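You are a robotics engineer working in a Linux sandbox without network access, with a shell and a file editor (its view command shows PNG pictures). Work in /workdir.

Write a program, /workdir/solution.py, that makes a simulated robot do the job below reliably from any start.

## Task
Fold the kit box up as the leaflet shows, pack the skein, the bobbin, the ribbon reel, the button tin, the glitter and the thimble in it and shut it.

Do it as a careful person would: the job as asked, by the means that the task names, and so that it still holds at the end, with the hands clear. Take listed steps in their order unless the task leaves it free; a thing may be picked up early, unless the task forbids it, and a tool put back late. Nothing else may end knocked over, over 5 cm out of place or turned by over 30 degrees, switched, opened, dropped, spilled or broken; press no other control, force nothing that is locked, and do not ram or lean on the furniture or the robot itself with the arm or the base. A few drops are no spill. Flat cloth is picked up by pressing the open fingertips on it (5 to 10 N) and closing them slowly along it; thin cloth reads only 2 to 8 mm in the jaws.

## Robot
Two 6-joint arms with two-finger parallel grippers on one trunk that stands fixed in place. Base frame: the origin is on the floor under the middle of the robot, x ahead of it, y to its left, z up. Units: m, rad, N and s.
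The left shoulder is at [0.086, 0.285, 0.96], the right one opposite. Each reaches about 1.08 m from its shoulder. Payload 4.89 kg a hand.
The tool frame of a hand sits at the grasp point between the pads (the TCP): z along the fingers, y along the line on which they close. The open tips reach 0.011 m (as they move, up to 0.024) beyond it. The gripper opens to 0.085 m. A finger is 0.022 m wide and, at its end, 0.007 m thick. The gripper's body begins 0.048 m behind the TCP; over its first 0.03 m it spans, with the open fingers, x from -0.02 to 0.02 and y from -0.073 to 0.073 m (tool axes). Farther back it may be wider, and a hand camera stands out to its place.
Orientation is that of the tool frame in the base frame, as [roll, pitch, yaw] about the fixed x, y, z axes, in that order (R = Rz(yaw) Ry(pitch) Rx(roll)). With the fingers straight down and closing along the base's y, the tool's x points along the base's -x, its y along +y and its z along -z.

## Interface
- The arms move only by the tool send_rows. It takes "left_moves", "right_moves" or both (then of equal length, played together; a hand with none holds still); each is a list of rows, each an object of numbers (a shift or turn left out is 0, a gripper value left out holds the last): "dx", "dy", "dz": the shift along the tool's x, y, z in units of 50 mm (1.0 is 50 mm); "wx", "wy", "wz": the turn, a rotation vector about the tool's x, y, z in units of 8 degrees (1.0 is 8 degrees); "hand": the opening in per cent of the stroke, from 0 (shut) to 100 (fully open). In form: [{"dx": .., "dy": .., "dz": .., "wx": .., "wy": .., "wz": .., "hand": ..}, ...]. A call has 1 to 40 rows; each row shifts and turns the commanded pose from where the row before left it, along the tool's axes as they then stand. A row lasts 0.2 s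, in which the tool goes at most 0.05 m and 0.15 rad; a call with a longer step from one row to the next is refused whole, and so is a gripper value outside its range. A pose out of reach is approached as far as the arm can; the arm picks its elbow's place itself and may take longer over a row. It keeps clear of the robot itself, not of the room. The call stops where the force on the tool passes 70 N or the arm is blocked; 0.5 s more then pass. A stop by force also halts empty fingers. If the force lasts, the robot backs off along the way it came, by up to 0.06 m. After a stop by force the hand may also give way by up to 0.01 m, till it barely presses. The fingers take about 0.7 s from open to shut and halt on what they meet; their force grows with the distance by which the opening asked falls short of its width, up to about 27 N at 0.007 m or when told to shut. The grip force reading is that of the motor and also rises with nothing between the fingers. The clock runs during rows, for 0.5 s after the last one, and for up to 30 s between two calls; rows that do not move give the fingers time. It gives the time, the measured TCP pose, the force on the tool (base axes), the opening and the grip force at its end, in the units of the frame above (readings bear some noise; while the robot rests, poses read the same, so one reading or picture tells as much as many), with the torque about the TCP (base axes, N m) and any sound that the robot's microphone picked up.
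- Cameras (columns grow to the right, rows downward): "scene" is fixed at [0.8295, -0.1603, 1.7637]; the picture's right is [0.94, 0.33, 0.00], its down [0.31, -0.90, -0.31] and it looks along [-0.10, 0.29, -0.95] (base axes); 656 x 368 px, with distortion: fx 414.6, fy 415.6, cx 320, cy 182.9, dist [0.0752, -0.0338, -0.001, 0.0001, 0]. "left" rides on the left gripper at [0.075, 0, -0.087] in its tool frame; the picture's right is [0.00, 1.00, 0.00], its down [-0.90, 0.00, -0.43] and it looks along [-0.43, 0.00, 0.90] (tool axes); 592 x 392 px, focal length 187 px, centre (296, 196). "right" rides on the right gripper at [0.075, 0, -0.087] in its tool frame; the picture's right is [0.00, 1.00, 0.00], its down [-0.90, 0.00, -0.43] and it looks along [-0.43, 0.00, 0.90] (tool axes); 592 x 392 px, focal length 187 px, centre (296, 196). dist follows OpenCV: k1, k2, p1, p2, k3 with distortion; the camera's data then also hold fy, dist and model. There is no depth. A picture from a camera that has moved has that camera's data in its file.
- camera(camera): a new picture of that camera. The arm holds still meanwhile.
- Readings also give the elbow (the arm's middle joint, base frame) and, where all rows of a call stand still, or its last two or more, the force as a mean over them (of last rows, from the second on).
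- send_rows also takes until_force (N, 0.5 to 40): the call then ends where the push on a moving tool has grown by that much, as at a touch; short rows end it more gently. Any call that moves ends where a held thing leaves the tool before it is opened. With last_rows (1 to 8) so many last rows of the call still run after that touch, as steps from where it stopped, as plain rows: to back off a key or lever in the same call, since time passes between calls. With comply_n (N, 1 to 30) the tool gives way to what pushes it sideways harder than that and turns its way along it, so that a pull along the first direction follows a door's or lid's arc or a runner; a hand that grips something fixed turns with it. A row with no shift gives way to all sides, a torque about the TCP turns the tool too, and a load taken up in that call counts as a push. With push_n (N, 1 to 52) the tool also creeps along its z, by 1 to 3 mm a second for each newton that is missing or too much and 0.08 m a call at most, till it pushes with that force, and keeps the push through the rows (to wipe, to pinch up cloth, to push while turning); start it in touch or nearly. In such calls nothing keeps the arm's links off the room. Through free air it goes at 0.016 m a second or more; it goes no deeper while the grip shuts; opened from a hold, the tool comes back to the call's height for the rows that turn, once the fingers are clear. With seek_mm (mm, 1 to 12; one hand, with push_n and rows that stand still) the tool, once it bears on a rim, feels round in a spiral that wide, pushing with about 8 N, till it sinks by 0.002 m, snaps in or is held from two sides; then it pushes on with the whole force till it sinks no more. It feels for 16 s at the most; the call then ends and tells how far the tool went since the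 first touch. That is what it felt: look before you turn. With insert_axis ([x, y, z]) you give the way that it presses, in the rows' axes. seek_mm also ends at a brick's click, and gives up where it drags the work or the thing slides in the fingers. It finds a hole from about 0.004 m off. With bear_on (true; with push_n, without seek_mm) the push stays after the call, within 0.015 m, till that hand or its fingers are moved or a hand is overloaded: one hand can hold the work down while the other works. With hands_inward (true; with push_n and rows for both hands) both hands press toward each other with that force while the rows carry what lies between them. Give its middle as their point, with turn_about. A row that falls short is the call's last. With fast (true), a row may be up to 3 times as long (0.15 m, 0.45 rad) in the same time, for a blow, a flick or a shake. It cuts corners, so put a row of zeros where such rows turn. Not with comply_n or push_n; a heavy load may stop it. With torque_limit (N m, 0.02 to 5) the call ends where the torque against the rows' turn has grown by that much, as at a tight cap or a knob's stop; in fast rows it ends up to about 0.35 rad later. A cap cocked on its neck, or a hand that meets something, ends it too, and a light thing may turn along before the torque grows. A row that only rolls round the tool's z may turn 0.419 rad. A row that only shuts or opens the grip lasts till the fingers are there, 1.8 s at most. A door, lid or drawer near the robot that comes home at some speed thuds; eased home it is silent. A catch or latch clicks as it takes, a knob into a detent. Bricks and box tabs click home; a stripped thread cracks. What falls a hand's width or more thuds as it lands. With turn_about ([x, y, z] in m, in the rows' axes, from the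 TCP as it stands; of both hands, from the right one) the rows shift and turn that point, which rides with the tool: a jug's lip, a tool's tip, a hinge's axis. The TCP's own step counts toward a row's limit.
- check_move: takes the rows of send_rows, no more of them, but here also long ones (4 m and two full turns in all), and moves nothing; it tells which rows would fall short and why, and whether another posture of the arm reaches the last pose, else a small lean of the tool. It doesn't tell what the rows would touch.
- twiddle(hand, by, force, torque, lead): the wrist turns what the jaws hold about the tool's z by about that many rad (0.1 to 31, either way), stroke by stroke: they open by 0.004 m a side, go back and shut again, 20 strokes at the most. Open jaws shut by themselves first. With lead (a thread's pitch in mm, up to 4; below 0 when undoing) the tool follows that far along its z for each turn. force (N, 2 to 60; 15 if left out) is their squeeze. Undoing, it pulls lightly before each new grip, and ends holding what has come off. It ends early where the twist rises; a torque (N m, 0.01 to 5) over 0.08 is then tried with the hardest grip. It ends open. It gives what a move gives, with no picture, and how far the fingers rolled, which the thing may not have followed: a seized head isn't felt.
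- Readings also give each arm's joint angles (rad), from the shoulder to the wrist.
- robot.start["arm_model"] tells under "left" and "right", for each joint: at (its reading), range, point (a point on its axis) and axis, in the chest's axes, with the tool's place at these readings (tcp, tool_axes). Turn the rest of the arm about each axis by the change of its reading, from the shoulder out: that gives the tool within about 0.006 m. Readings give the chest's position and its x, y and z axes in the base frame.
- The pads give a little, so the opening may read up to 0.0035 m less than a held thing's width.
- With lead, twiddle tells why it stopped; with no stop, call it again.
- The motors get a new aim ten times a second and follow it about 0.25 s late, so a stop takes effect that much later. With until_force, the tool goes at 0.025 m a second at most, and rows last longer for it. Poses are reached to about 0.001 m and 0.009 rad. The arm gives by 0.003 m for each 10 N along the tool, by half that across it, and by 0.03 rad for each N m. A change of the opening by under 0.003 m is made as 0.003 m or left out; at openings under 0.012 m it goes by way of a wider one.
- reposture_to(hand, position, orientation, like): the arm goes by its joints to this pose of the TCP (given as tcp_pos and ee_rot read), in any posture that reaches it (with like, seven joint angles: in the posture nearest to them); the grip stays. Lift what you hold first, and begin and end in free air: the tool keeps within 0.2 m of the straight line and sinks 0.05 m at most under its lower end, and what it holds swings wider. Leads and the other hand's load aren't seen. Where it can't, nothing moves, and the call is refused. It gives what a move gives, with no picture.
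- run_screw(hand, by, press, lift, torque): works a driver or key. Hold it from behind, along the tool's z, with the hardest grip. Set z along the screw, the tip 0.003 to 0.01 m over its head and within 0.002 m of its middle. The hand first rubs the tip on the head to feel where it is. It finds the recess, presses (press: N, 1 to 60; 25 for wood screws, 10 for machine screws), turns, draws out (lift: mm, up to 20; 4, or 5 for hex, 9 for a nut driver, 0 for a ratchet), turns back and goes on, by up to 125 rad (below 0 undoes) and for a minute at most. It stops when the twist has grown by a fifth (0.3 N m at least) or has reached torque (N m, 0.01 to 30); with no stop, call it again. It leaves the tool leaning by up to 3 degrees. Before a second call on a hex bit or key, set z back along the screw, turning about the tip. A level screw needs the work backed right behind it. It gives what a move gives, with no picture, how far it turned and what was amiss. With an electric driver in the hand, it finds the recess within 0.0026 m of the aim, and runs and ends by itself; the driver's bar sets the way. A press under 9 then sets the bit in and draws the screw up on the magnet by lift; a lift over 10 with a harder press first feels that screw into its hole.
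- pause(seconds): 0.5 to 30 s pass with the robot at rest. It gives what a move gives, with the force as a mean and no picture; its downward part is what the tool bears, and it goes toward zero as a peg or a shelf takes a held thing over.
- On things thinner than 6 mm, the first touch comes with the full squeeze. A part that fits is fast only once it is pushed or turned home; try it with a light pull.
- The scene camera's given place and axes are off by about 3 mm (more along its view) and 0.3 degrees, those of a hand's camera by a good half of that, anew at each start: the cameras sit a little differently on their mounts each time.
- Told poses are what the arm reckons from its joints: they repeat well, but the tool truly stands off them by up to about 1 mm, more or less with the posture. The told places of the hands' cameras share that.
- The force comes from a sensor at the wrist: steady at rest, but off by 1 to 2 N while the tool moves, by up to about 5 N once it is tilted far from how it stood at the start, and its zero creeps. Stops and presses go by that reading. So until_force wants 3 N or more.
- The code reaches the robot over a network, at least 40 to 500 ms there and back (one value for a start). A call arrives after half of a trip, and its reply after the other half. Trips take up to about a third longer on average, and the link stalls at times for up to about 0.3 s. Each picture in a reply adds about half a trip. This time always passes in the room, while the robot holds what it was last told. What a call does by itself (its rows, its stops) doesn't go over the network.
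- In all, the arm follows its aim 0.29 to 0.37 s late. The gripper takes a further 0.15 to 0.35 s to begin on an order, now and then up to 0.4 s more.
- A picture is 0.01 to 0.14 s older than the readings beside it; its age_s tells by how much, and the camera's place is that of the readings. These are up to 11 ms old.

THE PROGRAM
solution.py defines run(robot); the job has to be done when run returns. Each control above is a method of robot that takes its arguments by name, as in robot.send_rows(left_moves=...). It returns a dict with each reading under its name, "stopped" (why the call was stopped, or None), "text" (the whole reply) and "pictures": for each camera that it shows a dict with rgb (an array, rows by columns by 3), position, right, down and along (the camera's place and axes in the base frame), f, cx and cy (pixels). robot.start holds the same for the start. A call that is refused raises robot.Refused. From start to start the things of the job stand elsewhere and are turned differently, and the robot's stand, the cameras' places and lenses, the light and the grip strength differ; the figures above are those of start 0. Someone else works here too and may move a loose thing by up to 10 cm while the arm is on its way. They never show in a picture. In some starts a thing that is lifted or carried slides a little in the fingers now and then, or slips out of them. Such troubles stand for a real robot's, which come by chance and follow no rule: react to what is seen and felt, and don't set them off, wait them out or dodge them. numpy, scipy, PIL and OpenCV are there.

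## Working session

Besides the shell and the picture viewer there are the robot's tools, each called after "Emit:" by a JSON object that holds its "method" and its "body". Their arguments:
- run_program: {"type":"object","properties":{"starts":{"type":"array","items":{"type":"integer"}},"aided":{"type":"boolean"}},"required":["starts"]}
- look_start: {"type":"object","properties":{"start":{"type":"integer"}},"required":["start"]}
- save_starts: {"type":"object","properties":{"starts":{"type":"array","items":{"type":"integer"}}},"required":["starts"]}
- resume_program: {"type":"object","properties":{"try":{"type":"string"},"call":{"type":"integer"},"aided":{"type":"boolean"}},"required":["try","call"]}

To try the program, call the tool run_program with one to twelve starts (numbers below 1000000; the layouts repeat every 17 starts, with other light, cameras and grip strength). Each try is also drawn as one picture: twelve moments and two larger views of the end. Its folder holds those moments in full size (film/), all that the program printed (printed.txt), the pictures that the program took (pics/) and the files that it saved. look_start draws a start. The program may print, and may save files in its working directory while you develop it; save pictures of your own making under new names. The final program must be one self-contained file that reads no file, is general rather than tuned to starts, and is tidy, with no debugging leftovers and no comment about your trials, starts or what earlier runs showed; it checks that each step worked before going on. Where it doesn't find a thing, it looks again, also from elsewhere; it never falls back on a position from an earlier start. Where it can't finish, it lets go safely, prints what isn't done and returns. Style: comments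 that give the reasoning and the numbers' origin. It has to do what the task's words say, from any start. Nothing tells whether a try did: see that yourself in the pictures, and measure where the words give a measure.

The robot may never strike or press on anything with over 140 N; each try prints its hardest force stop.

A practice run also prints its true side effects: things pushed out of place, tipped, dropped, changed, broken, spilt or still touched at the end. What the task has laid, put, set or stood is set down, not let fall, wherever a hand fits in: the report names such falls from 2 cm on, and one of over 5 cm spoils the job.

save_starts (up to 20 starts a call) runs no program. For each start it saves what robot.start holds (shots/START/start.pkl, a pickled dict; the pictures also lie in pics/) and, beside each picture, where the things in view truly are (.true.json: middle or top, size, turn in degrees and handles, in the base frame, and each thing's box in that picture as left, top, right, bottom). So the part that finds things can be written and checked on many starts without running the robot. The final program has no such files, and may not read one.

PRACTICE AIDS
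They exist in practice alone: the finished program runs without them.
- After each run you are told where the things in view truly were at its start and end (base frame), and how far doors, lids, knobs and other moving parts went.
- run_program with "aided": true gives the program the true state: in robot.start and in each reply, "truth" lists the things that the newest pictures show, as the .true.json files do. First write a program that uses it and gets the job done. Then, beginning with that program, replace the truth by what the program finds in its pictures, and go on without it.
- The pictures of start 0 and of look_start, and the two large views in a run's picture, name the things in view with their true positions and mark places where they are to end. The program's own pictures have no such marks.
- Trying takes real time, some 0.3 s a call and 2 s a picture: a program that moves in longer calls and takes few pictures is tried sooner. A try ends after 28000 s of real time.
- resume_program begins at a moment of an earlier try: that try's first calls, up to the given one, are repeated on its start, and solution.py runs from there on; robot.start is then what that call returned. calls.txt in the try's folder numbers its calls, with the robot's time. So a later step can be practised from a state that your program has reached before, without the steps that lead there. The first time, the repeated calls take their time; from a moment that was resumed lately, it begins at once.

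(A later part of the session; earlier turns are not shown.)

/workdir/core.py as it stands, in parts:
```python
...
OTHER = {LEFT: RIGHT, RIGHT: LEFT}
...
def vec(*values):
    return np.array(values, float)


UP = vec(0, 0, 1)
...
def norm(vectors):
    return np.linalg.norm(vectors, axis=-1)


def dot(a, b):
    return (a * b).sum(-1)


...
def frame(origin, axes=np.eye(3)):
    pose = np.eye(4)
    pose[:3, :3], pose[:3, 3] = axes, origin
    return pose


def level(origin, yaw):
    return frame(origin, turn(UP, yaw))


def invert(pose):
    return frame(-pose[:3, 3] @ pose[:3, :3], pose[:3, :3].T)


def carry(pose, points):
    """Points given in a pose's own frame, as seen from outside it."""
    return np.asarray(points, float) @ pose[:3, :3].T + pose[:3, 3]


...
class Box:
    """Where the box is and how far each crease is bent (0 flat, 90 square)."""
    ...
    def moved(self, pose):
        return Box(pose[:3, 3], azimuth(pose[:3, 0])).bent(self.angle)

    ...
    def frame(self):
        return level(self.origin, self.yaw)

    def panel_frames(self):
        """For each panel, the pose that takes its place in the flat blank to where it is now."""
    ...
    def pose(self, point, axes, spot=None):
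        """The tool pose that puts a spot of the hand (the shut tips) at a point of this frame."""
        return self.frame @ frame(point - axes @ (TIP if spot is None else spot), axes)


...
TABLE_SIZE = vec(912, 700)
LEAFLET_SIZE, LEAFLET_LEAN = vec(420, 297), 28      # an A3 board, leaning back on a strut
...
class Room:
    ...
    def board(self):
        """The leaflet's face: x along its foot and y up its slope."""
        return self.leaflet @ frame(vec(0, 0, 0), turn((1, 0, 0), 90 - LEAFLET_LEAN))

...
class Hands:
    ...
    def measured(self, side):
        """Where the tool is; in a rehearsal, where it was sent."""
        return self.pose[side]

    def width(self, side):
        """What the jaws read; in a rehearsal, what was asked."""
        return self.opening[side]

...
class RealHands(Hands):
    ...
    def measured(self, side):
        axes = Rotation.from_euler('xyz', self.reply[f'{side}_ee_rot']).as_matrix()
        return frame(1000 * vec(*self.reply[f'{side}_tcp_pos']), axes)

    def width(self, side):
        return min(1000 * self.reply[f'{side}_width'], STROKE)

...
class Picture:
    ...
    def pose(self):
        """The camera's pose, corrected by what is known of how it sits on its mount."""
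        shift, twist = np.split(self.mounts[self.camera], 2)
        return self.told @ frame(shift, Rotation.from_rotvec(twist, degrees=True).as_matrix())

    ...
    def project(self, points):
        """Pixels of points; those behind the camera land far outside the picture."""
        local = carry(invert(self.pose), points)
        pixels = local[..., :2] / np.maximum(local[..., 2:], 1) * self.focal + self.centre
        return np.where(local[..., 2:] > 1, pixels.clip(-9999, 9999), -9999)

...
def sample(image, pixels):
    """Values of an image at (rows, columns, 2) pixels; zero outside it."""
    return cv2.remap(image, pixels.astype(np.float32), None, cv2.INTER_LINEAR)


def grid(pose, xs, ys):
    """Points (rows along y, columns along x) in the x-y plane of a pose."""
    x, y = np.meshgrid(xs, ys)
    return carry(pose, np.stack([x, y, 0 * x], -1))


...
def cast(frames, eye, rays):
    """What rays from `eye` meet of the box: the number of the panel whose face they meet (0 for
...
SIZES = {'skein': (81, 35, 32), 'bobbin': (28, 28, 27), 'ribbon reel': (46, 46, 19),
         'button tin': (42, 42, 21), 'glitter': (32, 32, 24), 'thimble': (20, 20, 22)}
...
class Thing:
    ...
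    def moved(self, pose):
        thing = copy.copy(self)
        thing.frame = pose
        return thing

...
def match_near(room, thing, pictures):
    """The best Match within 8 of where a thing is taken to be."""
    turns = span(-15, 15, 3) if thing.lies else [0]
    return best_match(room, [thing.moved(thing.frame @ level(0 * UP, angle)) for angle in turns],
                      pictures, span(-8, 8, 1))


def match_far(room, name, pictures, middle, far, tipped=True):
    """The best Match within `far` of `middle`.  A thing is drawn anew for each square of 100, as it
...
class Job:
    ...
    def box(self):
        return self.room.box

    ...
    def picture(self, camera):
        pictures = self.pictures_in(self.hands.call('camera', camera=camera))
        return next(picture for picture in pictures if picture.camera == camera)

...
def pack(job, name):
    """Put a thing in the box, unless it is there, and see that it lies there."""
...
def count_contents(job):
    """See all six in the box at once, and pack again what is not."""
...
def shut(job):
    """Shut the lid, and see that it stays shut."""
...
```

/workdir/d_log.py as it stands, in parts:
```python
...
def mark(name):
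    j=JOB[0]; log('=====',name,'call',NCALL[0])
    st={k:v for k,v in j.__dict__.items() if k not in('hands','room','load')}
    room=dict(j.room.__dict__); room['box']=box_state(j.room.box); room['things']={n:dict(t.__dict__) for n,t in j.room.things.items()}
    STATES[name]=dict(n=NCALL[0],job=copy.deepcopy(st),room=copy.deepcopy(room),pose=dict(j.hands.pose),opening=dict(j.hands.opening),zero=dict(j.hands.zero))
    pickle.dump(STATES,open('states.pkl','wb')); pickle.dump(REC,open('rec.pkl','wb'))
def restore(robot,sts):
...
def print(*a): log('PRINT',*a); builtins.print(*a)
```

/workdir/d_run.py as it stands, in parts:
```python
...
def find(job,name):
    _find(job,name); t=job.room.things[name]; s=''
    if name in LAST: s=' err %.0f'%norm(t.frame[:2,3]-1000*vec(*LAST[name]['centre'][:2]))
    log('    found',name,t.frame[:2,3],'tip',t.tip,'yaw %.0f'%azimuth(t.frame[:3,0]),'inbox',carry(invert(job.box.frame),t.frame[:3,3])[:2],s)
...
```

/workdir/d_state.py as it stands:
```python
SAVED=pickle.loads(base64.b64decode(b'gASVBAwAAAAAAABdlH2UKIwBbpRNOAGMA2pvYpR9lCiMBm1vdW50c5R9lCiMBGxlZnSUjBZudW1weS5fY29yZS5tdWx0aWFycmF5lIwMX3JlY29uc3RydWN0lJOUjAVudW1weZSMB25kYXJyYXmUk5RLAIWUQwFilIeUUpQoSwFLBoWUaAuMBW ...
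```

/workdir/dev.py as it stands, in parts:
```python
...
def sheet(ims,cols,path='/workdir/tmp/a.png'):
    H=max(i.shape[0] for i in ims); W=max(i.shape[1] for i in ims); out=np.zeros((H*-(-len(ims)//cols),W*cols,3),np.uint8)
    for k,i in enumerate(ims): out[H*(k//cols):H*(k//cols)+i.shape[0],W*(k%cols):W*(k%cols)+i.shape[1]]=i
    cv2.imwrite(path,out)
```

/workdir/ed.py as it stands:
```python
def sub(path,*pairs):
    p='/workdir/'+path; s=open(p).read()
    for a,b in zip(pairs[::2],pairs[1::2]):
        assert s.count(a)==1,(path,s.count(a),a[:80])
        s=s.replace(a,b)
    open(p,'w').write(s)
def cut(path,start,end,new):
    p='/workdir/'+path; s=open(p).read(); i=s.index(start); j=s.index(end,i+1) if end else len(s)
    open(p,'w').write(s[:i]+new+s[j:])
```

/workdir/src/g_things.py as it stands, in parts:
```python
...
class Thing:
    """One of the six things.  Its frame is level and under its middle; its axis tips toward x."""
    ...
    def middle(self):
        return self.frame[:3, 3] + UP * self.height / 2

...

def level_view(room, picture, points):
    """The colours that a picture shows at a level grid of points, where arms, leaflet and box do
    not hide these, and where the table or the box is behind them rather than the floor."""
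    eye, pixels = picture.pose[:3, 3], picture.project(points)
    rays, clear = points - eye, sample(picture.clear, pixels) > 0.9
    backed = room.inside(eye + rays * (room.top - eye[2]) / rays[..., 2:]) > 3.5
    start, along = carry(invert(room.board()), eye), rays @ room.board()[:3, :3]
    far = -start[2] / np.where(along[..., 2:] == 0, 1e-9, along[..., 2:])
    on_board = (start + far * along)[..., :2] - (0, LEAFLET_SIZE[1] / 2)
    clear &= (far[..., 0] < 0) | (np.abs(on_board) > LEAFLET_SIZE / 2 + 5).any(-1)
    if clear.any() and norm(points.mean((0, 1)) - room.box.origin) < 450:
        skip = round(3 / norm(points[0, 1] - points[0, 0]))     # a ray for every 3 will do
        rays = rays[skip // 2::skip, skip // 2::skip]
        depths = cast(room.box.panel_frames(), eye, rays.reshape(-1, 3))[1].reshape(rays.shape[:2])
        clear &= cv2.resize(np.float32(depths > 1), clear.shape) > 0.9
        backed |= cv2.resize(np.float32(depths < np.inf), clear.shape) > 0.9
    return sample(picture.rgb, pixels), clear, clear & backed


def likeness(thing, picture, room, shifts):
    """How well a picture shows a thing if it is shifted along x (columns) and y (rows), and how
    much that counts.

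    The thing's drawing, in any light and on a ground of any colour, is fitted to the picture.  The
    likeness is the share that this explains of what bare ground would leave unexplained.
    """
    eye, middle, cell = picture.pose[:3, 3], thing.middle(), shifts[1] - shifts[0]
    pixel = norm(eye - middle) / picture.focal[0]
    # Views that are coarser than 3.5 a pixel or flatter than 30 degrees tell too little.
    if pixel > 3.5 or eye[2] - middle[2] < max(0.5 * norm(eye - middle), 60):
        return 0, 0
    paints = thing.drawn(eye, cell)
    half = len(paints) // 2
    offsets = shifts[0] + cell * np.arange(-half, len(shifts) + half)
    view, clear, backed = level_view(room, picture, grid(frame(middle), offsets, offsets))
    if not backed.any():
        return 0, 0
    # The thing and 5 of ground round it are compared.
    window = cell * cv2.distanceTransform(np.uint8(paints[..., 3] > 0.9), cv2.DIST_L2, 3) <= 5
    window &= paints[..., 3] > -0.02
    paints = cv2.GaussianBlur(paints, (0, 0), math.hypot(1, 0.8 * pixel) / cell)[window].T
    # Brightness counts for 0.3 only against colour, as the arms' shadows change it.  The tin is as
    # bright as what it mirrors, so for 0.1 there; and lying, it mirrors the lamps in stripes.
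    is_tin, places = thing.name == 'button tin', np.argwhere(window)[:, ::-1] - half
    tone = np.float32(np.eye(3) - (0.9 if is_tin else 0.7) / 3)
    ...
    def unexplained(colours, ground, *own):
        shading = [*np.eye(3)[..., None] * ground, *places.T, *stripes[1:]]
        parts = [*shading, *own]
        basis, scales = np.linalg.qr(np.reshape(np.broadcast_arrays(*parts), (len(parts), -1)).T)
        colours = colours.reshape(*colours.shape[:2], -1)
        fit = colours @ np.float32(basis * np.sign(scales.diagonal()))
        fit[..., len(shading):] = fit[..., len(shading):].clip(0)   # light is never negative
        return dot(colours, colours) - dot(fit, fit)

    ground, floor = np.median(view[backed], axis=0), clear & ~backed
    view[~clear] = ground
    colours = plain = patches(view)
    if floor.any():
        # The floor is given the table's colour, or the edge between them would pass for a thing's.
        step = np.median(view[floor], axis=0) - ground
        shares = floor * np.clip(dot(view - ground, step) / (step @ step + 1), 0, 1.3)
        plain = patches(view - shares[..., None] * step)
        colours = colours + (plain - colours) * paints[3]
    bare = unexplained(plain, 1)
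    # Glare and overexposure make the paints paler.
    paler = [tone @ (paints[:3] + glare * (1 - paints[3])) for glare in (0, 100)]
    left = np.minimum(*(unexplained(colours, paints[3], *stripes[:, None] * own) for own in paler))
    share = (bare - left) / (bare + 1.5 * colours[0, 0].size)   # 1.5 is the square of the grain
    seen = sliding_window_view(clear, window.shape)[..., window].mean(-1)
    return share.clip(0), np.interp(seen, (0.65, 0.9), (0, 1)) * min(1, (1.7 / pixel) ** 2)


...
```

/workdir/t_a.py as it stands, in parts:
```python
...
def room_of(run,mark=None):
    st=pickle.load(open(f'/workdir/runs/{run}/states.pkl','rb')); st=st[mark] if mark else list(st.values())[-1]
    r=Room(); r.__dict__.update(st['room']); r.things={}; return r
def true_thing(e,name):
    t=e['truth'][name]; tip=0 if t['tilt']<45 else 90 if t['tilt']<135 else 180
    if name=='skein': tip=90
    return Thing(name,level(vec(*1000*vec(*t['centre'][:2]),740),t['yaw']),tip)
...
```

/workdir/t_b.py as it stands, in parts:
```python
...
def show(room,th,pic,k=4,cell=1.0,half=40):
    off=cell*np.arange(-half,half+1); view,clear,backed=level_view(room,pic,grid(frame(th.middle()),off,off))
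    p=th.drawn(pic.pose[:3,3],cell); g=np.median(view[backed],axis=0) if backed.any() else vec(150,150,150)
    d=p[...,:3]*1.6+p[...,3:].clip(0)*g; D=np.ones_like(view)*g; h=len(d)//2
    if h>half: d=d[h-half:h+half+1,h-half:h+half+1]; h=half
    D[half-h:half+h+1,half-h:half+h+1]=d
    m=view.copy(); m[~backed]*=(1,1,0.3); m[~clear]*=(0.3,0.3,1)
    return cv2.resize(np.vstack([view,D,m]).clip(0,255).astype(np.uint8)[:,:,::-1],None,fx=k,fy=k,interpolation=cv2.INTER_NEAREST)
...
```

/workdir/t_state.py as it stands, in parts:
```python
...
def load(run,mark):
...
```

View /workdir/tmp/a.png

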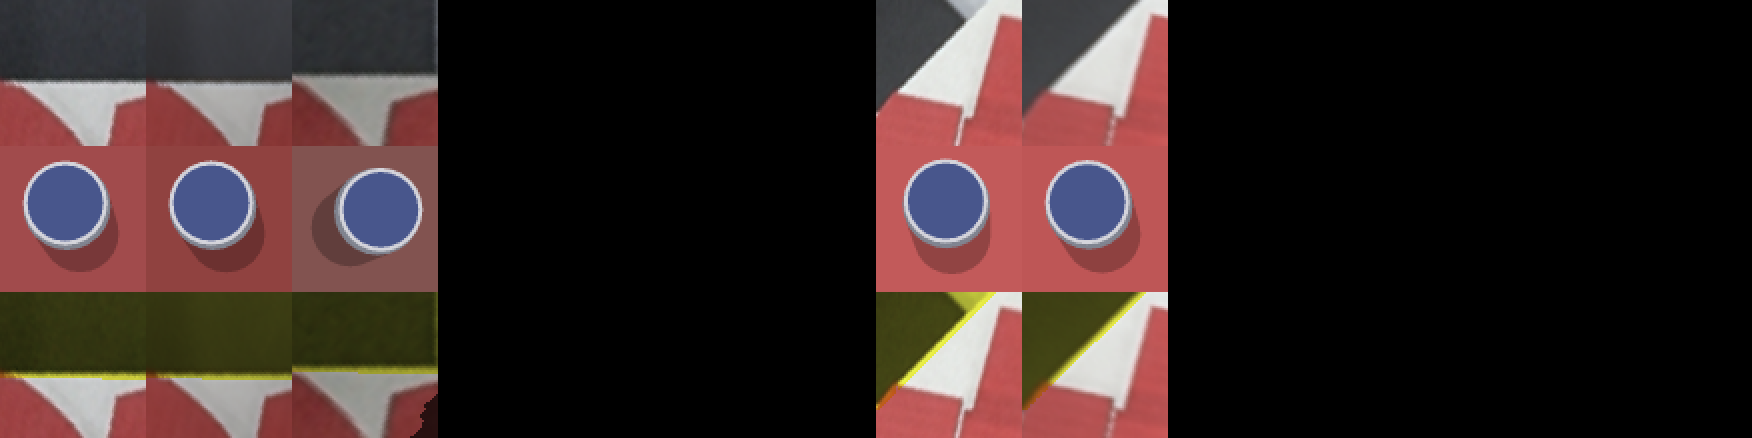

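```bash
cd /workdir && export OMP_NUM_THREADS=1 OPENBLAS_NUM_THREADS=1 && cat > t_bench.py <<'E'
from t_d import *
import sys
def up():
    U=pickle.load(open('tmp/up.pkl','rb'))
    for n in SIZES:
        o=[]
        for k in (0,1):
            v=[]
            for r,nn,kk,room,e in U:
                if (nn,kk)==(n,k):
                    room.box=e['box']; room.things={}; m=match_near(room,true_thing(e,n),[e['pic']])
                    if m.views>0.8: v.append(m.likeness)
            o.append(str(np.percentile(v,(0,10,50,90))))
        print('  ',n,*o,flush=True)
def sixteen():
    r=[]; room5=room_of('084_start74')
    for e in recs.load('085_start74'):
        room5.box=e['box']; th=true_thing(e,'button tin'); th=th.moved(th.frame@level(0*UP,90))
        m=max((match_near(room5,th.moved(th.frame@level(0*UP,a)),[e['pic']]) for a in (0,180)),key=lambda m:m.likeness); r.append('%.2f'%m.likeness)
    print(' '.join(r))
def false(names=SIZES):
    # the surroundings of the box in the last looks of some runs, with all true things ruled out
    for name in names:
        out=[]; ims=[]
        for run in ('084_start70','084_start73','084_start74','084_start75','084_start77','084_start78','084_start79','084_start81'):
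            sts=pickle.load(open(f'runs/{run}/states.pkl','rb')); room=room_of(run); n=sts['pack the ribbon reel']['n']
            if run not in CACHE: CACHE[run]=[e for e in recs.load(run) if e['n']<=n and e['pic'].camera!='scene'][-9:]
            es=CACHE[run]; tr={}
            for e in es: tr.update({k:true_thing(e,k) for k in SIZES if k in e['truth']})
            room.things={'x'+k:t for k,t in tr.items()}; e=es[-1]; room.box=e['box']
            m=match_far(room,name,[e['pic']],room.box.origin,150); out.append('%.2f(%d)'%(m.likeness,m.thing.tip))
            if m.likeness>0.35: ims.append(show(room,m.thing,e['pic'],2,1.0,44))
        print(name,*out,flush=True); IMS.extend(ims)
    if IMS: sheet([i[:2*len(i)//3] for i in IMS],10,'tmp/f1.png')
CACHE={}; IMS=[]
if __name__=='__main__':
    for f in sys.argv[1:]: globals()[f]()
E
(python t_bench.py up sixteen odd > tmp/o1.txt 2>&1 & python t_bench.py false > tmp/o2.txt 2>&1; wait); cat tmp/o1.txt tmp/o2.txt; cp tmp/o1.txt tmp/base1.txt; cp tmp/o2.txt tmp/base2.txt
```

```text
   skein [0.71 0.74 0.82 0.87] [0.78 0.79 0.83 0.85]
   bobbin [0.6  0.68 0.83 0.88] [0.23 0.47 0.82 0.89]
   ribbon reel [0.24 0.39 0.62 0.74] [0.73 0.81 0.87 0.9 ]
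   button tin [0.77 0.81 0.89 0.91] [0.83 0.86 0.91 0.93]
   glitter [0.68 0.73 0.79 0.83] [0.75 0.81 0.87 0.93]
   thimble [0.15 0.42 0.59 0.72] [0.75 0.78 0.84 0.89]
0.59 0.66 0.65 0.24 0.10 0.32 0.66 0.64 0.55 0.61 0.66 0.26 0.08 0.29 0.69 0.59
   ('078_start63', 'bobbin', 9) 90 out 0.79/1.0 0.84/1.0 0.79/1.0 0.69/1.0
   ('078_start63', 'bobbin', 9) 90 in 0.73/1.0 0.78/1.0 0.80/1.0 0.77/1.0 0.80/1.0
   ('078_start63', 'button tin', 18) 180 out 0.89/1.0 0.33/1.0 0.59/1.0 0.86/1.0 0.24/1.0
   ('078_start64', 'ribbon reel', 18) 180 out 0.72/1.0 0.73/1.0 0.75/1.0 0.69/1.0 0.72/1.0
   ('078_start64', 'ribbon reel', 18) 180 in 0.90/1.0 0.88/1.0 0.70/1.0 0.77/1.0
   ('078_start64', 'ribbon reel', 18) 180 in 0.87/1.0 0.88/1.0 0.88/1.0 0.89/1.0 0.90/1.0
   ('078_start64', 'thimble', 9) 90 in 0.71/1.0 0.76/1.0 0.60/1.0 0.64/1.0 0.68/1.0
   ('078_start65', 'glitter', 9) 90 in 0.64/1.0 0.59/1.0 0.62/1.0 0.41/1.0 0.59/1.0
   ('078_start65', 'thimble', 9) 90 out 0.62/1.0 0.66/1.0 0.69/1.0 0.58/1.0 0.60/1.0
   ('078_start65', 'thimble', 9) 90 in 0.79/1.0 0.81/1.0 0.80/1.0
   ('078_start66', 'ribbon reel', 9) 90 in 0.67/1.0 0.68/1.0 0.68/1.0 0.65/1.0 0.39/1.0
   ('078_start66', 'button tin', 9) 90 out 0.78/1.0 0.75/1.0 0.83/1.0 0.78/1.0 0.84/1.0
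   ('078_start66', 'button tin', 9) 90 in 0.76/1.0 0.75/1.0 0.84/1.0 0.87/1.0 0.81/1.0
   ('078_start66', 'glitter', 9) 90 in 0.43/1.0 0.37/1.0 0.45/1.0 0.36/1.0 0.16/0.5
   ('078_start68', 'glitter', 9) 90 in 0.62/1.0 0.58/1.0 0.61/1.0 0.54/1.0 0.57/1.0
   ('078_start69', 'thimble', 9) 90 in 0.79/1.0 0.77/1.0 0.78/1.0 0.77/1.0 0.76/1.0
   ('074_start52', 'button tin', 9) 90 in 0.85/1.0 0.80/1.0 0.86/1.0 0.85/1.0 0.58/0.9
   ('084_74', 'button tin', 326) 90 out 0.74/1.0 0.39/0.8 0.28/0.6 0.38/0.6
skein 0.29(45) 0.29(45) 0.37(45) 0.35(45) 0.13(45) 0.26(45) 0.28(45) 0.35(45)
bobbin 0.00(0) 0.00(0) 0.37(90) 0.00(0) 0.00(0) 0.00(0) 0.00(0) 0.00(0)
ribbon reel 0.00(0) 0.03(0) 0.37(90) 0.00(0) 0.00(0) 0.00(0) 0.00(0) 0.03(0)
button tin 0.00(0) 0.00(0) 0.67(90) 0.00(0) 0.19(90) 0.13(90) 0.41(90) 0.21(90)
glitter 0.00(0) 0.15(90) 0.07(0) 0.00(0) 0.00(0) 0.16(90) 0.00(0) 0.00(0)
thimble 0.00(0) 0.24(90) 0.12(90) 0.05(0) 0.26(90) 0.27(90) 0.27(90) 0.32(90)
```

View /workdir/tmp/f1.png

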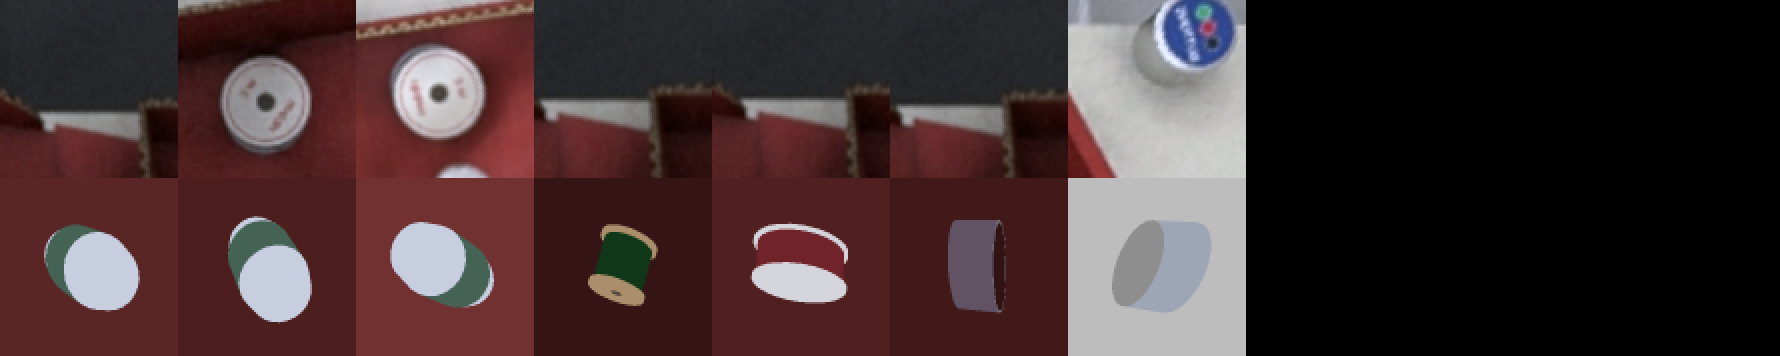

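```bash
cd /workdir && export OMP_NUM_THREADS=1 OPENBLAS_NUM_THREADS=1 && cat > e.py <<'E'
from ed import *
cut('src/g_things.py','def level_view(','def likeness(','''def level_view(room, picture, points):
    """The colours that a picture shows at a level grid of points, and where the table, the box's
    card and the floor should be behind these.  Elsewhere arms, leaflet or box hide them."""
    eye, pixels = picture.pose[:3, 3], picture.project(points)
    rays, clear = points - eye, sample(picture.clear, pixels) > 0.9
    table = room.inside(eye + rays * (room.top - eye[2]) / rays[..., 2:]) > 3.5
    start, along = carry(invert(room.board()), eye), rays @ room.board()[:3, :3]
    far = -start[2] / np.where(along[..., 2:] == 0, 1e-9, along[..., 2:])
    on_board = (start + far * along)[..., :2] - (0, LEAFLET_SIZE[1] / 2)
    clear &= (far[..., 0] < 0) | (np.abs(on_board) > LEAFLET_SIZE / 2 + 5).any(-1)
    card = np.zeros_like(clear)
    if clear.any() and norm(points.mean((0, 1)) - room.box.origin) < 450:
        skip = round(3 / norm(points[0, 1] - points[0, 0]))     # a ray for every 3 will do
        rays = rays[skip // 2::skip, skip // 2::skip]
        depths = cast(room.box.panel_frames(), eye, rays.reshape(-1, 3))[1].reshape(rays.shape[:2])
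        clear &= cv2.resize(np.float32(depths > 1), clear.shape) > 0.9
        card = cv2.resize(np.float32(depths < np.inf), clear.shape) > 0.5
    return sample(picture.rgb, pixels), clear & table & ~card, clear & card, clear & ~table & ~card


def levelled(view, table, card, floor, cell):
    """A view with the colour of its main ground where it is hidden, and the same with the other
    grounds given that colour too, or their edges would pass for a thing's."""
    main, minor = sorted((table, card), key=np.sum, reverse=True)
    ground, clear = np.median(view[main], axis=0), table | card | floor
    view = np.where(clear[..., None], view, ground)
    plain, steps, shares = view.copy(), [], []
    for other in (minor, floor):
        if other.any():
            # Within 3 of where that ground should end, the colour tells how much of it is there.
            step = np.median(view[other], axis=0) - ground
            inside, outside = (cell * cv2.distanceTransform(np.uint8(part), cv2.DIST_L2, 3)
                               for part in (other, ~other))
            shares = np.clip(dot(plain - ground, step) / (step @ step + 1), inside > EDGE, 1.3)
            plain -= (shares * (outside <= EDGE))[..., None] * step
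    return view, plain


EDGE = 3.5


''')
sub('src/g_things.py',
"""    view, clear, backed = level_view(room, picture, grid(frame(middle), offsets, offsets))
    if not backed.any():
""","""    view, table, card, floor = level_view(room, picture, grid(frame(middle), offsets, offsets))
    if not (table | card).any():
""")
cut('src/g_things.py','    ground, floor = np.median(view[backed]','    bare = unexplained(plain, 1)','''    colours, plain = map(patches, levelled(view, table, card, floor, cell))
    colours = colours + (plain - colours) * paints[3]
''')
sub('src/g_things.py',"sliding_window_view(clear, window.shape)","sliding_window_view(table | card | floor, window.shape)")
sub('t_b.py',"view,clear,backed=level_view(room,pic,grid(frame(th.middle()),off,off))","view,tb,cd,fl=level_view(room,pic,grid(frame(th.middle()),off,off)); clear=tb|cd|fl; backed=tb|cd",
"    m=view.copy(); m[~backed]*=(1,1,0.3); m[~clear]*=(0.3,0.3,1)","    m=levelled(view,tb,cd,fl,cell)[1] if backed.any() else view")
sub('t_bench.py',"[i[:2*len(i)//3] for i in IMS]","IMS")
E
python e.py && python build.py && awk 'length>100' src/*.py; (python t_bench.py up sixteen odd > tmp/o1.txt 2>&1 & python t_bench.py false > tmp/o2.txt 2>&1; wait); diff tmp/o1.txt tmp/base1.txt; cat tmp/o2.txt
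```

```text
3,4c3,4
<    ribbon reel [0.23 0.39 0.62 0.74] [0.73 0.81 0.87 0.9 ]
<    button tin [0.77 0.81 0.88 0.91] [0.83 0.86 0.91 0.93]
---
>    ribbon reel [0.24 0.39 0.62 0.74] [0.73 0.81 0.87 0.9 ]
>    button tin [0.77 0.81 0.89 0.91] [0.83 0.86 0.91 0.93]
7c7
< 0.56 0.64 0.65 0.25 0.09 0.32 0.64 0.60 0.49 0.55 0.65 0.26 0.10 0.28 0.68 0.57
---
> 0.59 0.66 0.65 0.24 0.10 0.32 0.66 0.64 0.55 0.61 0.66 0.26 0.08 0.29 0.69 0.59
21c21
<    ('078_start66', 'glitter', 9) 90 in 0.43/1.0 0.37/1.0 0.45/1.0 0.36/1.0 0.17/0.5
---
>    ('078_start66', 'glitter', 9) 90 in 0.43/1.0 0.37/1.0 0.45/1.0 0.36/1.0 0.16/0.5
23c23
<    ('078_start69', 'thimble', 9) 90 in 0.79/1.0 0.77/1.0 0.77/1.0 0.77/1.0 0.76/1.0
---
>    ('078_start69', 'thimble', 9) 90 in 0.79/1.0 0.77/1.0 0.78/1.0 0.77/1.0 0.76/1.0
25c25
<    ('084_74', 'button tin', 326) 90 out 0.71/1.0 0.40/0.8 0.28/0.6 0.42/0.6
---
>    ('084_74', 'button tin', 326) 90 out 0.74/1.0 0.39/0.8 0.28/0.6 0.38/0.6
skein 0.29(45) 0.29(45) 0.36(45) 0.35(45) 0.13(45) 0.21(90) 0.28(45) 0.35(45)
bobbin 0.00(0) 0.00(0) 0.01(0) 0.00(0) 0.00(0) 0.00(0) 0.04(0) 0.00(0)
ribbon reel 0.00(0) 0.00(0) 0.00(0) 0.00(0) 0.00(0) 0.00(0) 0.00(0) 0.00(0)
button tin 0.00(0) 0.00(0) 0.00(0) 0.00(0) 0.25(90) 0.31(90) 0.42(90) 0.19(90)
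glitter 0.00(0) 0.15(90) 0.00(0) 0.00(0) 0.00(0) 0.16(90) 0.00(0) 0.00(0)
thimble 0.00(0) 0.00(0) 0.12(90) 0.14(90) 0.26(90) 0.27(90) 0.29(90) 0.32(90)
```

View /workdir/tmp/f1.png

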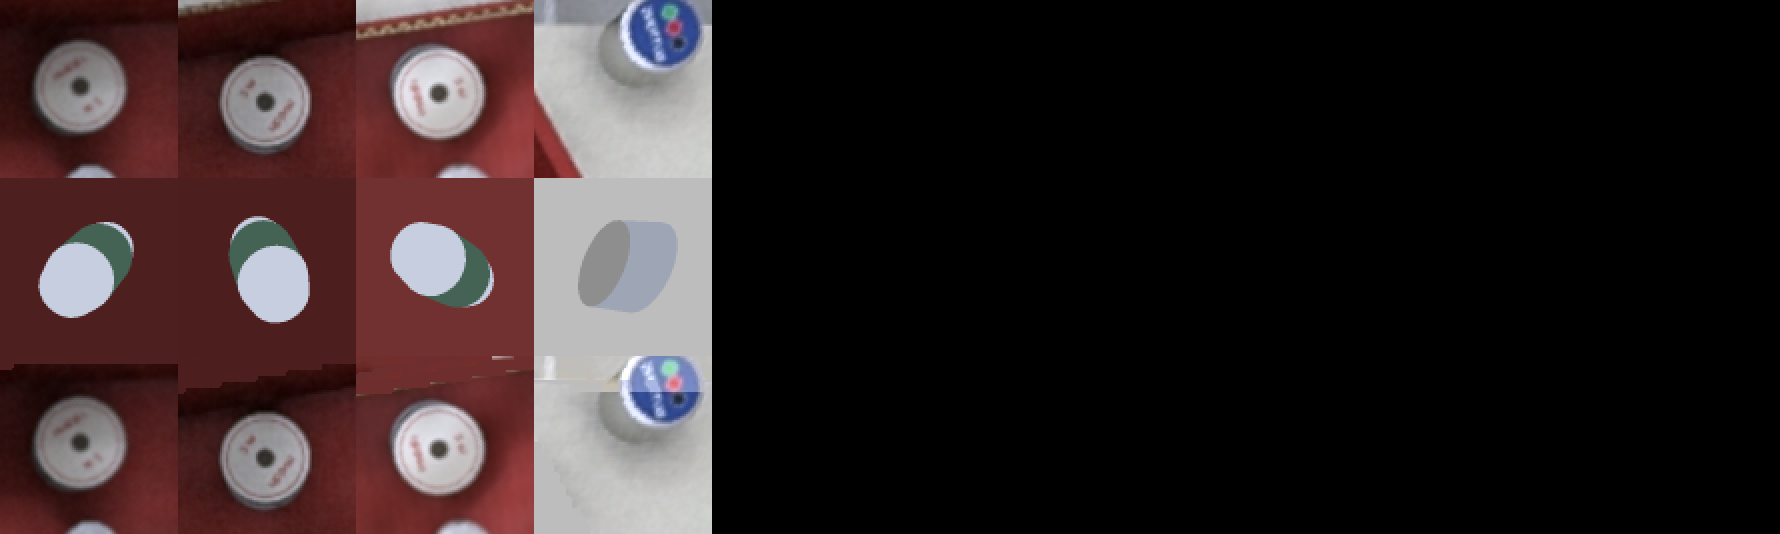

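```bash
cd /workdir && export OMP_NUM_THREADS=1 OPENBLAS_NUM_THREADS=1 && cat > e.py <<'E'
from ed import *
cut('src/g_things.py','def levelled(','def likeness(','''def levelled(view, table, card, floor, cell):
    """A view with the colour of its main ground where it is hidden; and the same with the other
    grounds given that colour too, or their edges would pass for a thing's."""
    main, minor = sorted((table, card), key=np.sum, reverse=True)
    ground = np.median(view[main], axis=0)
    view = np.where((table | card | floor)[..., None], view, ground)
    plain = view.copy()
    for other in (minor, floor):
        if other.any():
            # The colour tells how much of that ground there is: all over the motley floor, and
            # else within 3.5 of where the ground should end, as the box is known no better.
            step = np.median(view[other], axis=0) - ground
            inside, outside = (cell * cv2.distanceTransform(np.uint8(part), cv2.DIST_L2, 3) > 3.5
                               for part in (other, ~other))
            shares = np.clip(dot(plain - ground, step) / (step @ step + 1), inside & minor, 1.3)
            plain -= (shares * ~outside)[..., None] * step
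    return view, plain


''')
E
python e.py && python build.py && awk 'length>100' src/*.py; cat > t_find.py <<'E'
# the first search, on the pictures of past runs
from t_b import *
import sys
for run in sys.argv[1:]:
    E=recs.load(run); st=pickle.load(open(f'runs/{run}/states.pkl','rb')); st=st['find the blank and the six things']
    room=room_of(run,'find the blank and the six things'); o,y,a=st['room']['box']; room.box=Box(o,y)
    es=[e for e in E if e['n']<=st['n']][:10]; pics=[e['pic'] for e in es]
    tr={}
    for e in es: tr.update({n:true_thing(e,n) for n in SIZES if n in e['truth']})
    mid=carry(room.table,(*TABLE_SIZE/2,0)); out=[]; t0=time.time()
    for n in SIZES:
        m=match_far(room,n,pics,mid,550,tipped=False); room.things[n]=m.thing
        out.append('%.2f/%.1f'%m[1:]+' e%.0f'%norm(m.thing.frame[:2,3]-tr[n].frame[:2,3]))
    print(run,' | '.join(out),'%.0fs'%(time.time()-t0),flush=True)
E
(python t_find.py 084_start7{0,1,2,3,4,5} > tmp/o1.txt 2>&1 & python t_find.py 084_start7{6,7,8,9} 084_start8{0,1} > tmp/o2.txt 2>&1; wait); cat tmp/o1.txt tmp/o2.txt
cat > d_x.py <<'E'

@guarded
def run(robot):
    job=restore(robot,SAVED); h=job.hands
    for s in OTHER: h.pose[s]=h.measured(s); h.opening[s]=h.width(s)
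    job.room.things['button tin']=Thing('button tin',job.box.frame@level(vec(47,-32,0),0),0); find(job,'button tin')
    for name in SIZES: pack(job,name); mark(name)
    count_contents(job); shut(job)
E
python build.py d_log.py d_run.py d_state.py d_x.py
```

```text
084_start70 0.78/4.5 e1 | 0.74/3.6 e1 | 0.75/1.6 e1 | 0.83/5.2 e0 | 0.66/3.8 e1 | 0.64/4.5 e1 94s
084_start71 0.78/4.8 e1 | 0.87/1.8 e1 | 0.74/2.3 e1 | 0.85/3.0 e1 | 0.78/2.4 e1 | 0.55/4.3 e1 92s
084_start72 0.86/2.7 e0 | 0.89/2.6 e0 | 0.73/2.2 e1 | 0.83/4.5 e1 | 0.78/5.1 e1 | 0.67/2.4 e1 92s
084_start73 0.79/4.5 e0 | 0.90/1.8 e0 | 0.55/4.3 e0 | 0.89/1.6 e1 | 0.76/5.1 e1 | 0.67/1.8 e2 95s
084_start74 0.84/5.2 e1 | 0.85/2.2 e1 | 0.72/3.0 e1 | 0.81/3.9 e1 | 0.78/4.5 e0 | 0.61/5.7 e1 92s
084_start75 0.80/4.5 e1 | 0.82/4.4 e1 | 0.68/1.8 e1 | 0.76/5.3 e1 | 0.72/2.8 e1 | 0.63/1.7 e2 96s
084_start76 0.87/1.6 e1 | 0.83/5.0 e1 | 0.72/3.4 e0 | 0.88/3.0 e0 | 0.74/5.4 e1 | 0.60/5.2 e0 90s
084_start77 0.82/3.7 e2 | 0.77/4.9 e2 | 0.69/4.4 e1 | 0.77/3.8 e1 | 0.77/2.7 e1 | 0.00/1.9 e410 92s
084_start78 0.76/3.9 e2 | 0.85/4.2 e1 | 0.63/3.6 e1 | 0.90/1.6 e1 | 0.73/4.1 e1 | 0.80/2.1 e1 119s
084_start79 0.76/4.1 e1 | 0.85/4.6 e1 | 0.61/1.8 e1 | 0.80/3.4 e1 | 0.80/4.5 e2 | 0.69/4.9 e2 87s
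084_start80 0.79/5.2 e1 | 0.87/2.7 e1 | 0.70/2.7 e2 | 0.80/3.5 e0 | 0.68/3.3 e1 | 0.59/4.2 e2 91s
084_start81 0.87/1.4 e2 | 0.85/2.6 e2 | 0.49/4.7 e1 | 0.83/3.3 e2 | 0.75/3.8 e3 | 0.72/2.2 e2 85s
```

Emit:
{"method": "resume_program", "body": {"try": "084_start74", "call": 324, "aided": true}}

```text
start 74: the program ran to its end; ended at 1224 s after 190 calls; force stops 0; side effects: none; picture: runs/086_start74/film.png
truly, at the start (base frame, m): kit box middle [0.659, 0.279, 0.741], turned 79.0 degrees; skein middle [0.941, 0.251, 0.756], turned 96.0 degrees; kit box inside top [0.657, 0.28, 0.743], turned 79.0 degrees; bobbin middle [1.038, 0.133, 0.753], turned -95.0 degrees; ribbon reel middle [0.964, 0.362, 0.749], turned -119.0 degrees; button tin middle [0.842, 0.073, 0.75], turned 8.0 degrees; glitter middle [0.968, 0.151, 0.752], turned -113.0 degrees; thimble middle [0.864, 0.171, 0.751], turned 88.0 degrees; leaflet middle [0.718, 0.532, 0.873], turned -4.0 degrees; kit box right back ear middle [0.572, 0.416, 0.741], turned to 0.0 degrees (shut 90.0, open 0.0); kit box right side middle [0.681, 0.394, 0.741], turned to 0.0 degrees (shut 90.0, open 0.0); kit box right lid wing middle [0.461, 0.427, 0.741], turned to 0.0 degrees (shut 90.0, open 0.0); kit box back wall middle [0.549, 0.301, 0.741], turned to -0.0 degrees (shut 90.0, open 0.0); kit box right front ear middle [0.792, 0.373, 0.741], turned to -0.0 degrees (shut 90.0, open 0.0); kit box left side middle [0.637, 0.164, 0.741], turned to 0.0 degrees (shut 90.0, open 0.0); kit box left back ear middle [0.527, 0.186, 0.741], turned to 0.0 degrees (shut 90.0, open 0.0)
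truly, at the end (base frame, m): kit box inside top [0.623, 0.152, 0.743], turned 87.0 degrees; kit box wall top middle [0.708, 0.147, 0.792], turned to 93.3 degrees (shut 90.0, open 0.0); kit box lid middle [0.618, 0.152, 0.791], turned to 93.3 degrees (shut 90.0, open 0.0); kit box inner wall middle [0.704, 0.148, 0.767], turned to 85.9 degrees (shut 90.0, open 0.0); kit box front wall middle [0.711, 0.147, 0.767], turned to 89.5 degrees (shut 90.0, open 0.0); kit box right lid wing middle [0.625, 0.238, 0.771], turned to 93.1 degrees (shut 90.0, open 0.0); kit box right side middle [0.629, 0.243, 0.767], turned to 90.0 degrees (shut 90.0, open 0.0); kit box left lid wing middle [0.616, 0.065, 0.771], turned to 89.7 degrees (shut 90.0, open 0.0); kit box left side middle [0.62, 0.06, 0.767], turned to 89.9 degrees (shut 90.0, open 0.0); kit box back wall middle [0.537, 0.156, 0.767], turned to 87.9 degrees (shut 90.0, open 0.0); leaflet middle [0.718, 0.532, 0.873], turned -4.0 degrees
truly, parts that move: kit box right back ear turns from 90 (shut) to 0 (open) degrees: 0 at the start, 0 to 93.8 on the way, 92 at the end; kit box right side turns from 90 (shut) to 0 (open) degrees: 0 at the start, 0 to 90 on the way, 90 at the end; kit box right lid wing turns from 90 (shut) to 0 (open) degrees: 0 at the start, 0 to 93.1 on the way, 93.1 at the end; kit box back wall turns from 90 (shut) to 0 (open) degrees: -0 at the start, -0 to 90.6 on the way, 87.9 at the end; kit box right front ear turns from 90 (shut) to 0 (open) degrees: -0 at the start, -0 to 89.6 on the way, 89.6 at the end; kit box left side turns from 90 (shut) to 0 (open) degrees: 0 at the start, 0 to 90 on the way, 89.9 at the end; kit box left back ear turns from 90 (shut) to 0 (open) degrees: 0 at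 the start, 0 to 92.3 on the way, 91.8 at the end; kit box wall top turns from 90 (shut) to 0 (open) degrees: 93.3 at the start, 93.3 to 93.4 on the way, 93.3 at the end
The button tin gave trouble: stopped in row 3 (right hand): the held thing left the tool
```

```bash
cd /workdir && grep -v "^    off\|look_from\|near .* 0\.[012]" runs/086_start74/log.txt | cut -c1-150 | sed -n 1,150p | grep -v "pic \|w85.0"; grep "near thimble\|found thimble" runs/084_start77/log.txt | head
```

```text
    TRUE skein [620. 182. 759.] inbox [-0.9 29.  19.2] yaw 89.0 tilt 0
    TRUE bobbin [671. 187. 756.] inbox [49.9 35.5 16.2] yaw -68.0 tilt 0
    TRUE ribbon reel [613.  99. 752.] inbox [ -5.4 -54.2  12.2] yaw 148.0 tilt 0
    TRUE button tin [717. 101. 761.] inbox [ 98.5 -49.   21.2] yaw 88.0 tilt 90
    TRUE glitter [968. 151. 752.] inbox [347.9   8.6  12.2] yaw -113.0 tilt 0
    TRUE thimble [864. 171. 751.] inbox [243.3  25.4  11.2] yaw 88.0 tilt 0
      near button tin 90 0.33/3.0 3
      near button tin 90 0.50/2.0 2
      near button tin 90 0.69/2.0 2
    found button tin [732.5  94.5] tip 90 yaw -96 inbox [114.2 -55.1]  err 17
===== skein call 321
===== bobbin call 321
===== ribbon reel call 321
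    begin 0.1 slide ['left', 'button tin', '', '', ''] least 52 
322 t795 L[137.8 -54.3  98.2] F[-0.  0.  1.] w0.0  
      near button tin 90 0.62/1.0 1
      near skein 90 0.84/1.0 1
      near bobbin 0 0.87/1.0 1
      near ribbon reel 0 0.82/1.0 1
    begin 0.1 slide ['left', 'button tin', '', '', ''] least 52 
324 t798 L[114.5 -55.   59. ] F[ 1. -0. -0.] w0.0  
325 t801 L[114.2 -55.4  40.1] F[-0. -0.  0.] w0.0 STOP stopped in row 5 (left hand): the force on the tool changed by as much as w 
326 t803 L[138.5 -54.2  37.8] F[-0. -0. -0.] w0.0  
327 t805 L[138.3 -54.3  98.2] F[ 0. -0. -1.] w0.0  
      near button tin 90 0.77/1.0 1
      near button tin 90 0.30/0.8 1
      near button tin 90 0.68/2.0 2
      near button tin 90 0.68/2.0 2
    found button tin [731.5  95.6] tip 90 yaw -84 inbox [113.2 -54. ]  err 16
    begin 0.1 slide ['left', 'button tin', '', '', ''] least 52 
334 t824 L[137.2 -53.3  98.3] F[-1.  0.  0.] w0.0  
      near skein 90 0.86/1.0 1
      near bobbin 0 0.89/1.0 1
      near ribbon reel 0 0.85/1.0 1
      near button tin 90 0.72/1.0 1
    begin 0.0 slide ['left', 'button tin', '', '', ''] least 41 
336 t828 L[134.7 -59.9  98.3] F[ 1.  0. -0.] w0.0  
      near skein 90 0.86/1.0 1
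      near bobbin 0 0.90/1.0 1
      near ribbon reel 0 0.84/1.0 1
      near button tin 90 0.71/1.0 1
    begin 0.0 slide ['left', 'button tin', '', '', ''] least 41 
338 t831 L[110.7 -61.1  58.7] F[ 0. -0.  0.] w0.0  
339 t834 L[111.  -61.   40.6] F[-0. -1.  1.] w0.0 STOP stopped in row 5 (left hand): the force on the tool changed by as much as w 
340 t836 L[135.1 -59.8  38.7] F[-0. -1.  0.] w0.0  
341 t838 L[134.4 -60.3  98.9] F[ 0. -0. -1.] w0.0  
      near button tin 90 0.74/1.0 1
      near button tin 90 0.65/2.0 2
      near button tin 90 0.66/2.0 2
    found button tin [731.7  97. ] tip 90 yaw -81 inbox [113.3 -52.6]  err 15
    begin 22.2 fetch ['left', 'button tin', '', ''] least 0 
348 t859 L[155.6 -27.9  80.8] F[1. 1. 1.] w54.3  
      near ribbon reel 0 0.75/1.0 1
      near button tin 90 0.30/1.0 1
      near button tin 90 0.78/1.0 1
      near button tin 90 0.78/1.0 1
    found button tin [727.7  91. ] tip 90 yaw -96 inbox [109.5 -58.7]  err 15
    begin 0.1 slide ['left', 'button tin', '', '', ''] least 46 
352 t867 L[133.  -57.5  98.4] F[-0. -0.  1.] w0.0  
      near glitter 0 0.84/1.0 1
      near thimble 0 0.77/1.0 1
      near skein 90 0.82/1.0 1
      near bobbin 0 0.51/0.9 1
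      near ribbon reel 0 0.84/1.0 1
      near button tin 90 0.71/1.0 1
    begin 0.1 slide ['left', 'button tin', '', '', ''] least 46 
354 t870 L[109.1 -58.5  58.7] F[ 1. -0.  0.] w0.0  
355 t873 L[109.2 -58.4  40.5] F[-0.  0.  1.] w0.0 STOP stopped in row 5 (left hand): the force on the tool changed by as much as w 
356 t875 L[132.9 -57.8  39.2] F[-0. -0. -0.] w0.0  
357 t877 L[133.1 -57.6  99. ] F[-0. -0. -1.] w0.0  
      near button tin 90 0.74/1.0 1
      near button tin 90 0.49/1.0 1
      near button tin 90 0.68/2.0 2
      near button tin 90 0.68/2.0 2
    found button tin [729.7  96.2] tip 90 yaw -81 inbox [111.3 -53.4]  err 14
    begin 0.1 slide ['left', 'button tin', '', '', ''] least 53 
364 t899 L[135.1 -53.4  99.3] F[-0.  0.  1.] w0.0  
      near glitter 0 0.85/1.0 1
      near thimble 0 0.74/1.0 1
      near skein 90 0.86/1.0 1
      near bobbin 0 0.71/1.0 1
      near ribbon reel 0 0.85/1.0 1
      near button tin 90 0.71/1.0 1
    begin 0.0 slide ['left', 'button tin', '', '', ''] least 46 
366 t902 L[133.9 -59.1  99.1] F[ 1.  1. -1.] w0.0  
      near glitter 0 0.83/1.0 1
      near thimble 0 0.76/1.0 1
      near skein 90 0.83/1.0 1
      near bobbin 0 0.47/0.9 1
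      near ribbon reel 0 0.84/1.0 1
      near button tin 90 0.71/1.0 1
    begin 0.0 slide ['left', 'button tin', '', '', ''] least 46 
368 t905 L[133.4 -60.8  98.8] F[ 0. -0. -0.] w0.0  
      near glitter 0 0.82/1.0 1
      near thimble 0 0.76/1.0 1
      near skein 90 0.75/1.0 1
      near ribbon reel 0 0.83/1.0 1
      near button tin 90 0.69/1.0 1
    begin 0.0 slide ['left', 'button tin', '', '', ''] least 46 
370 t908 L[109.6 -61.4  59.1] F[-0. -1.  1.] w0.0  
371 t911 L[109.9 -61.3  40.7] F[-0. -0.  2.] w0.0 STOP stopped in row 5 (left hand): the force on the tool changed by as much as w 
372 t913 L[133.6 -61.   39.1] F[-1. -0.  0.] w0.0  
373 t915 L[133.3 -60.9  99.4] F[-0. -1. -0.] w0.0  
      near button tin 90 0.75/1.0 1
      near button tin 90 0.30/0.9 1
      near button tin 90 0.68/2.0 2
      near button tin 90 0.70/1.2 2
      near thimble 0 0.58/1.6 12
      near thimble 0 0.20/0.8 1
      near thimble 0 0.75/1.0 1
      near thimble 0 0.72/1.0 1
      near thimble 0 0.59/1.0 1
      near thimble 0 0.79/1.0 1
      near thimble 0 0.56/1.0 1
      near thimble 0 0.73/1.0 1
      near thimble 0 0.73/1.0 1
    found thimble [616.7 170.9] tip 0 yaw -165 inbox [-57.9  44. ]  err 3
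```

```bash
cd /workdir && export OMP_NUM_THREADS=1 OPENBLAS_NUM_THREADS=1 && grep "TRUE button\|found button\|begin.*tin\|PRINT" runs/086_start74/log.txt | cut -c1-150 | tail -22; cat > t_c.py <<'E'
from t_b import *
E=recs.load('086_start74'); room=room_of('084_start74'); ims=[]; room.things={}
for e in E[:7]:
    room.box=e['box']; th=true_thing(e,'button tin'); th=th.moved(th.frame@level(0*UP,90))
    m=max((match_near(room,th.moved(th.frame@level(0*UP,a)),[e['pic']]) for a in (0,180)),key=lambda m:m.likeness)
    f=match_near(room,Thing('button tin',level(vec(732.5,94.5,740),-96),90),[e['pic']])
    print(e['n'],'%.2f/%.2f'%m[1:],'%.2f/%.2f'%f[1:],carry(invert(room.box.frame),e['pic'].pose[:3,3]).round())
    ims+=[show(room,m.thing,e['pic'],2),show(room,f.thing,e['pic'],2)]
sheet(ims[4:],10)
E
python t_c.py
```

```text
    found button tin [729.7  96.2] tip 90 yaw -81 inbox [111.3 -53.4]  err 14
    begin 0.1 slide ['left', 'button tin', '', '', ''] least 53 
    begin 0.0 slide ['left', 'button tin', '', '', ''] least 46 
    begin 0.0 slide ['left', 'button tin', '', '', ''] least 46 
    begin 0.0 slide ['left', 'button tin', '', '', ''] least 46 
    found button tin [718.2  87. ] tip 90 yaw 174 inbox [100.1 -63. ]  err 14
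    begin 19.5 fetch ['right', 'button tin', '', ''] least 6 
    begin 20.3 fetch ['right', 'button tin', '', ''] least 7 
    begin 20.3 fetch ['right', 'button tin', '', ''] least 7 
    TRUE button tin [718.  96. 761.] inbox [ 99.7 -54.   21.2] yaw 89.0 tilt 92
PRINT The button tin gave trouble: stopped in row 3 (right hand): the held thing left the tool
    TRUE button tin [717.  97. 761.] inbox [ 98.9 -52.6  21.2] yaw 82.0 tilt 90
    found button tin [719.6  94.8] tip 90 yaw 177 inbox [101.5 -54.8]  err 3
    begin 18.5 fetch ['right', 'button tin', '', ''] least 6 
    found button tin [722.6  86.8] tip 90 yaw 174 inbox [104.8 -62.7]  err 12
    begin 13.1 fetch ['right', 'button tin', '', ''] least 6 
    found button tin [724.6  90.8] tip 90 yaw 168 inbox [106.7 -58.6]  err 10
    begin 13.1 fetch ['right', 'button tin', '', ''] least 6 
    TRUE button tin [716.  92. 761.] inbox [ 98.1 -57.7  21.2] yaw 83.0 tilt 90
    TRUE button tin [657. 138. 824.] inbox [ 40.9 -13.3  84.2] yaw 3.0 tilt 90
    TRUE button tin [655. 137. 764.] inbox [ 38.6 -13.5  24.2] yaw 3.0 tilt 90
    found button tin [657.6 136.7] tip 90 yaw -87 inbox [ 41.2 -13.7]  err 3
314 0.00/0.00 0.09/0.59 [-29. -33. 260.]
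315 0.00/0.00 0.09/0.60 [-29. -33. 260.]
317 0.00/0.00 0.38/0.84 [ -6. -87. 259.]
319 0.39/0.90 0.67/1.00 [ 64. -13. 260.]
321 0.50/0.98 0.73/1.00 [ 66. -85. 260.]
323 0.46/0.96 0.62/1.00 [ 72. -93. 209.]
329 0.75/0.97 0.76/1.00 [  83. -109.  269.]
```

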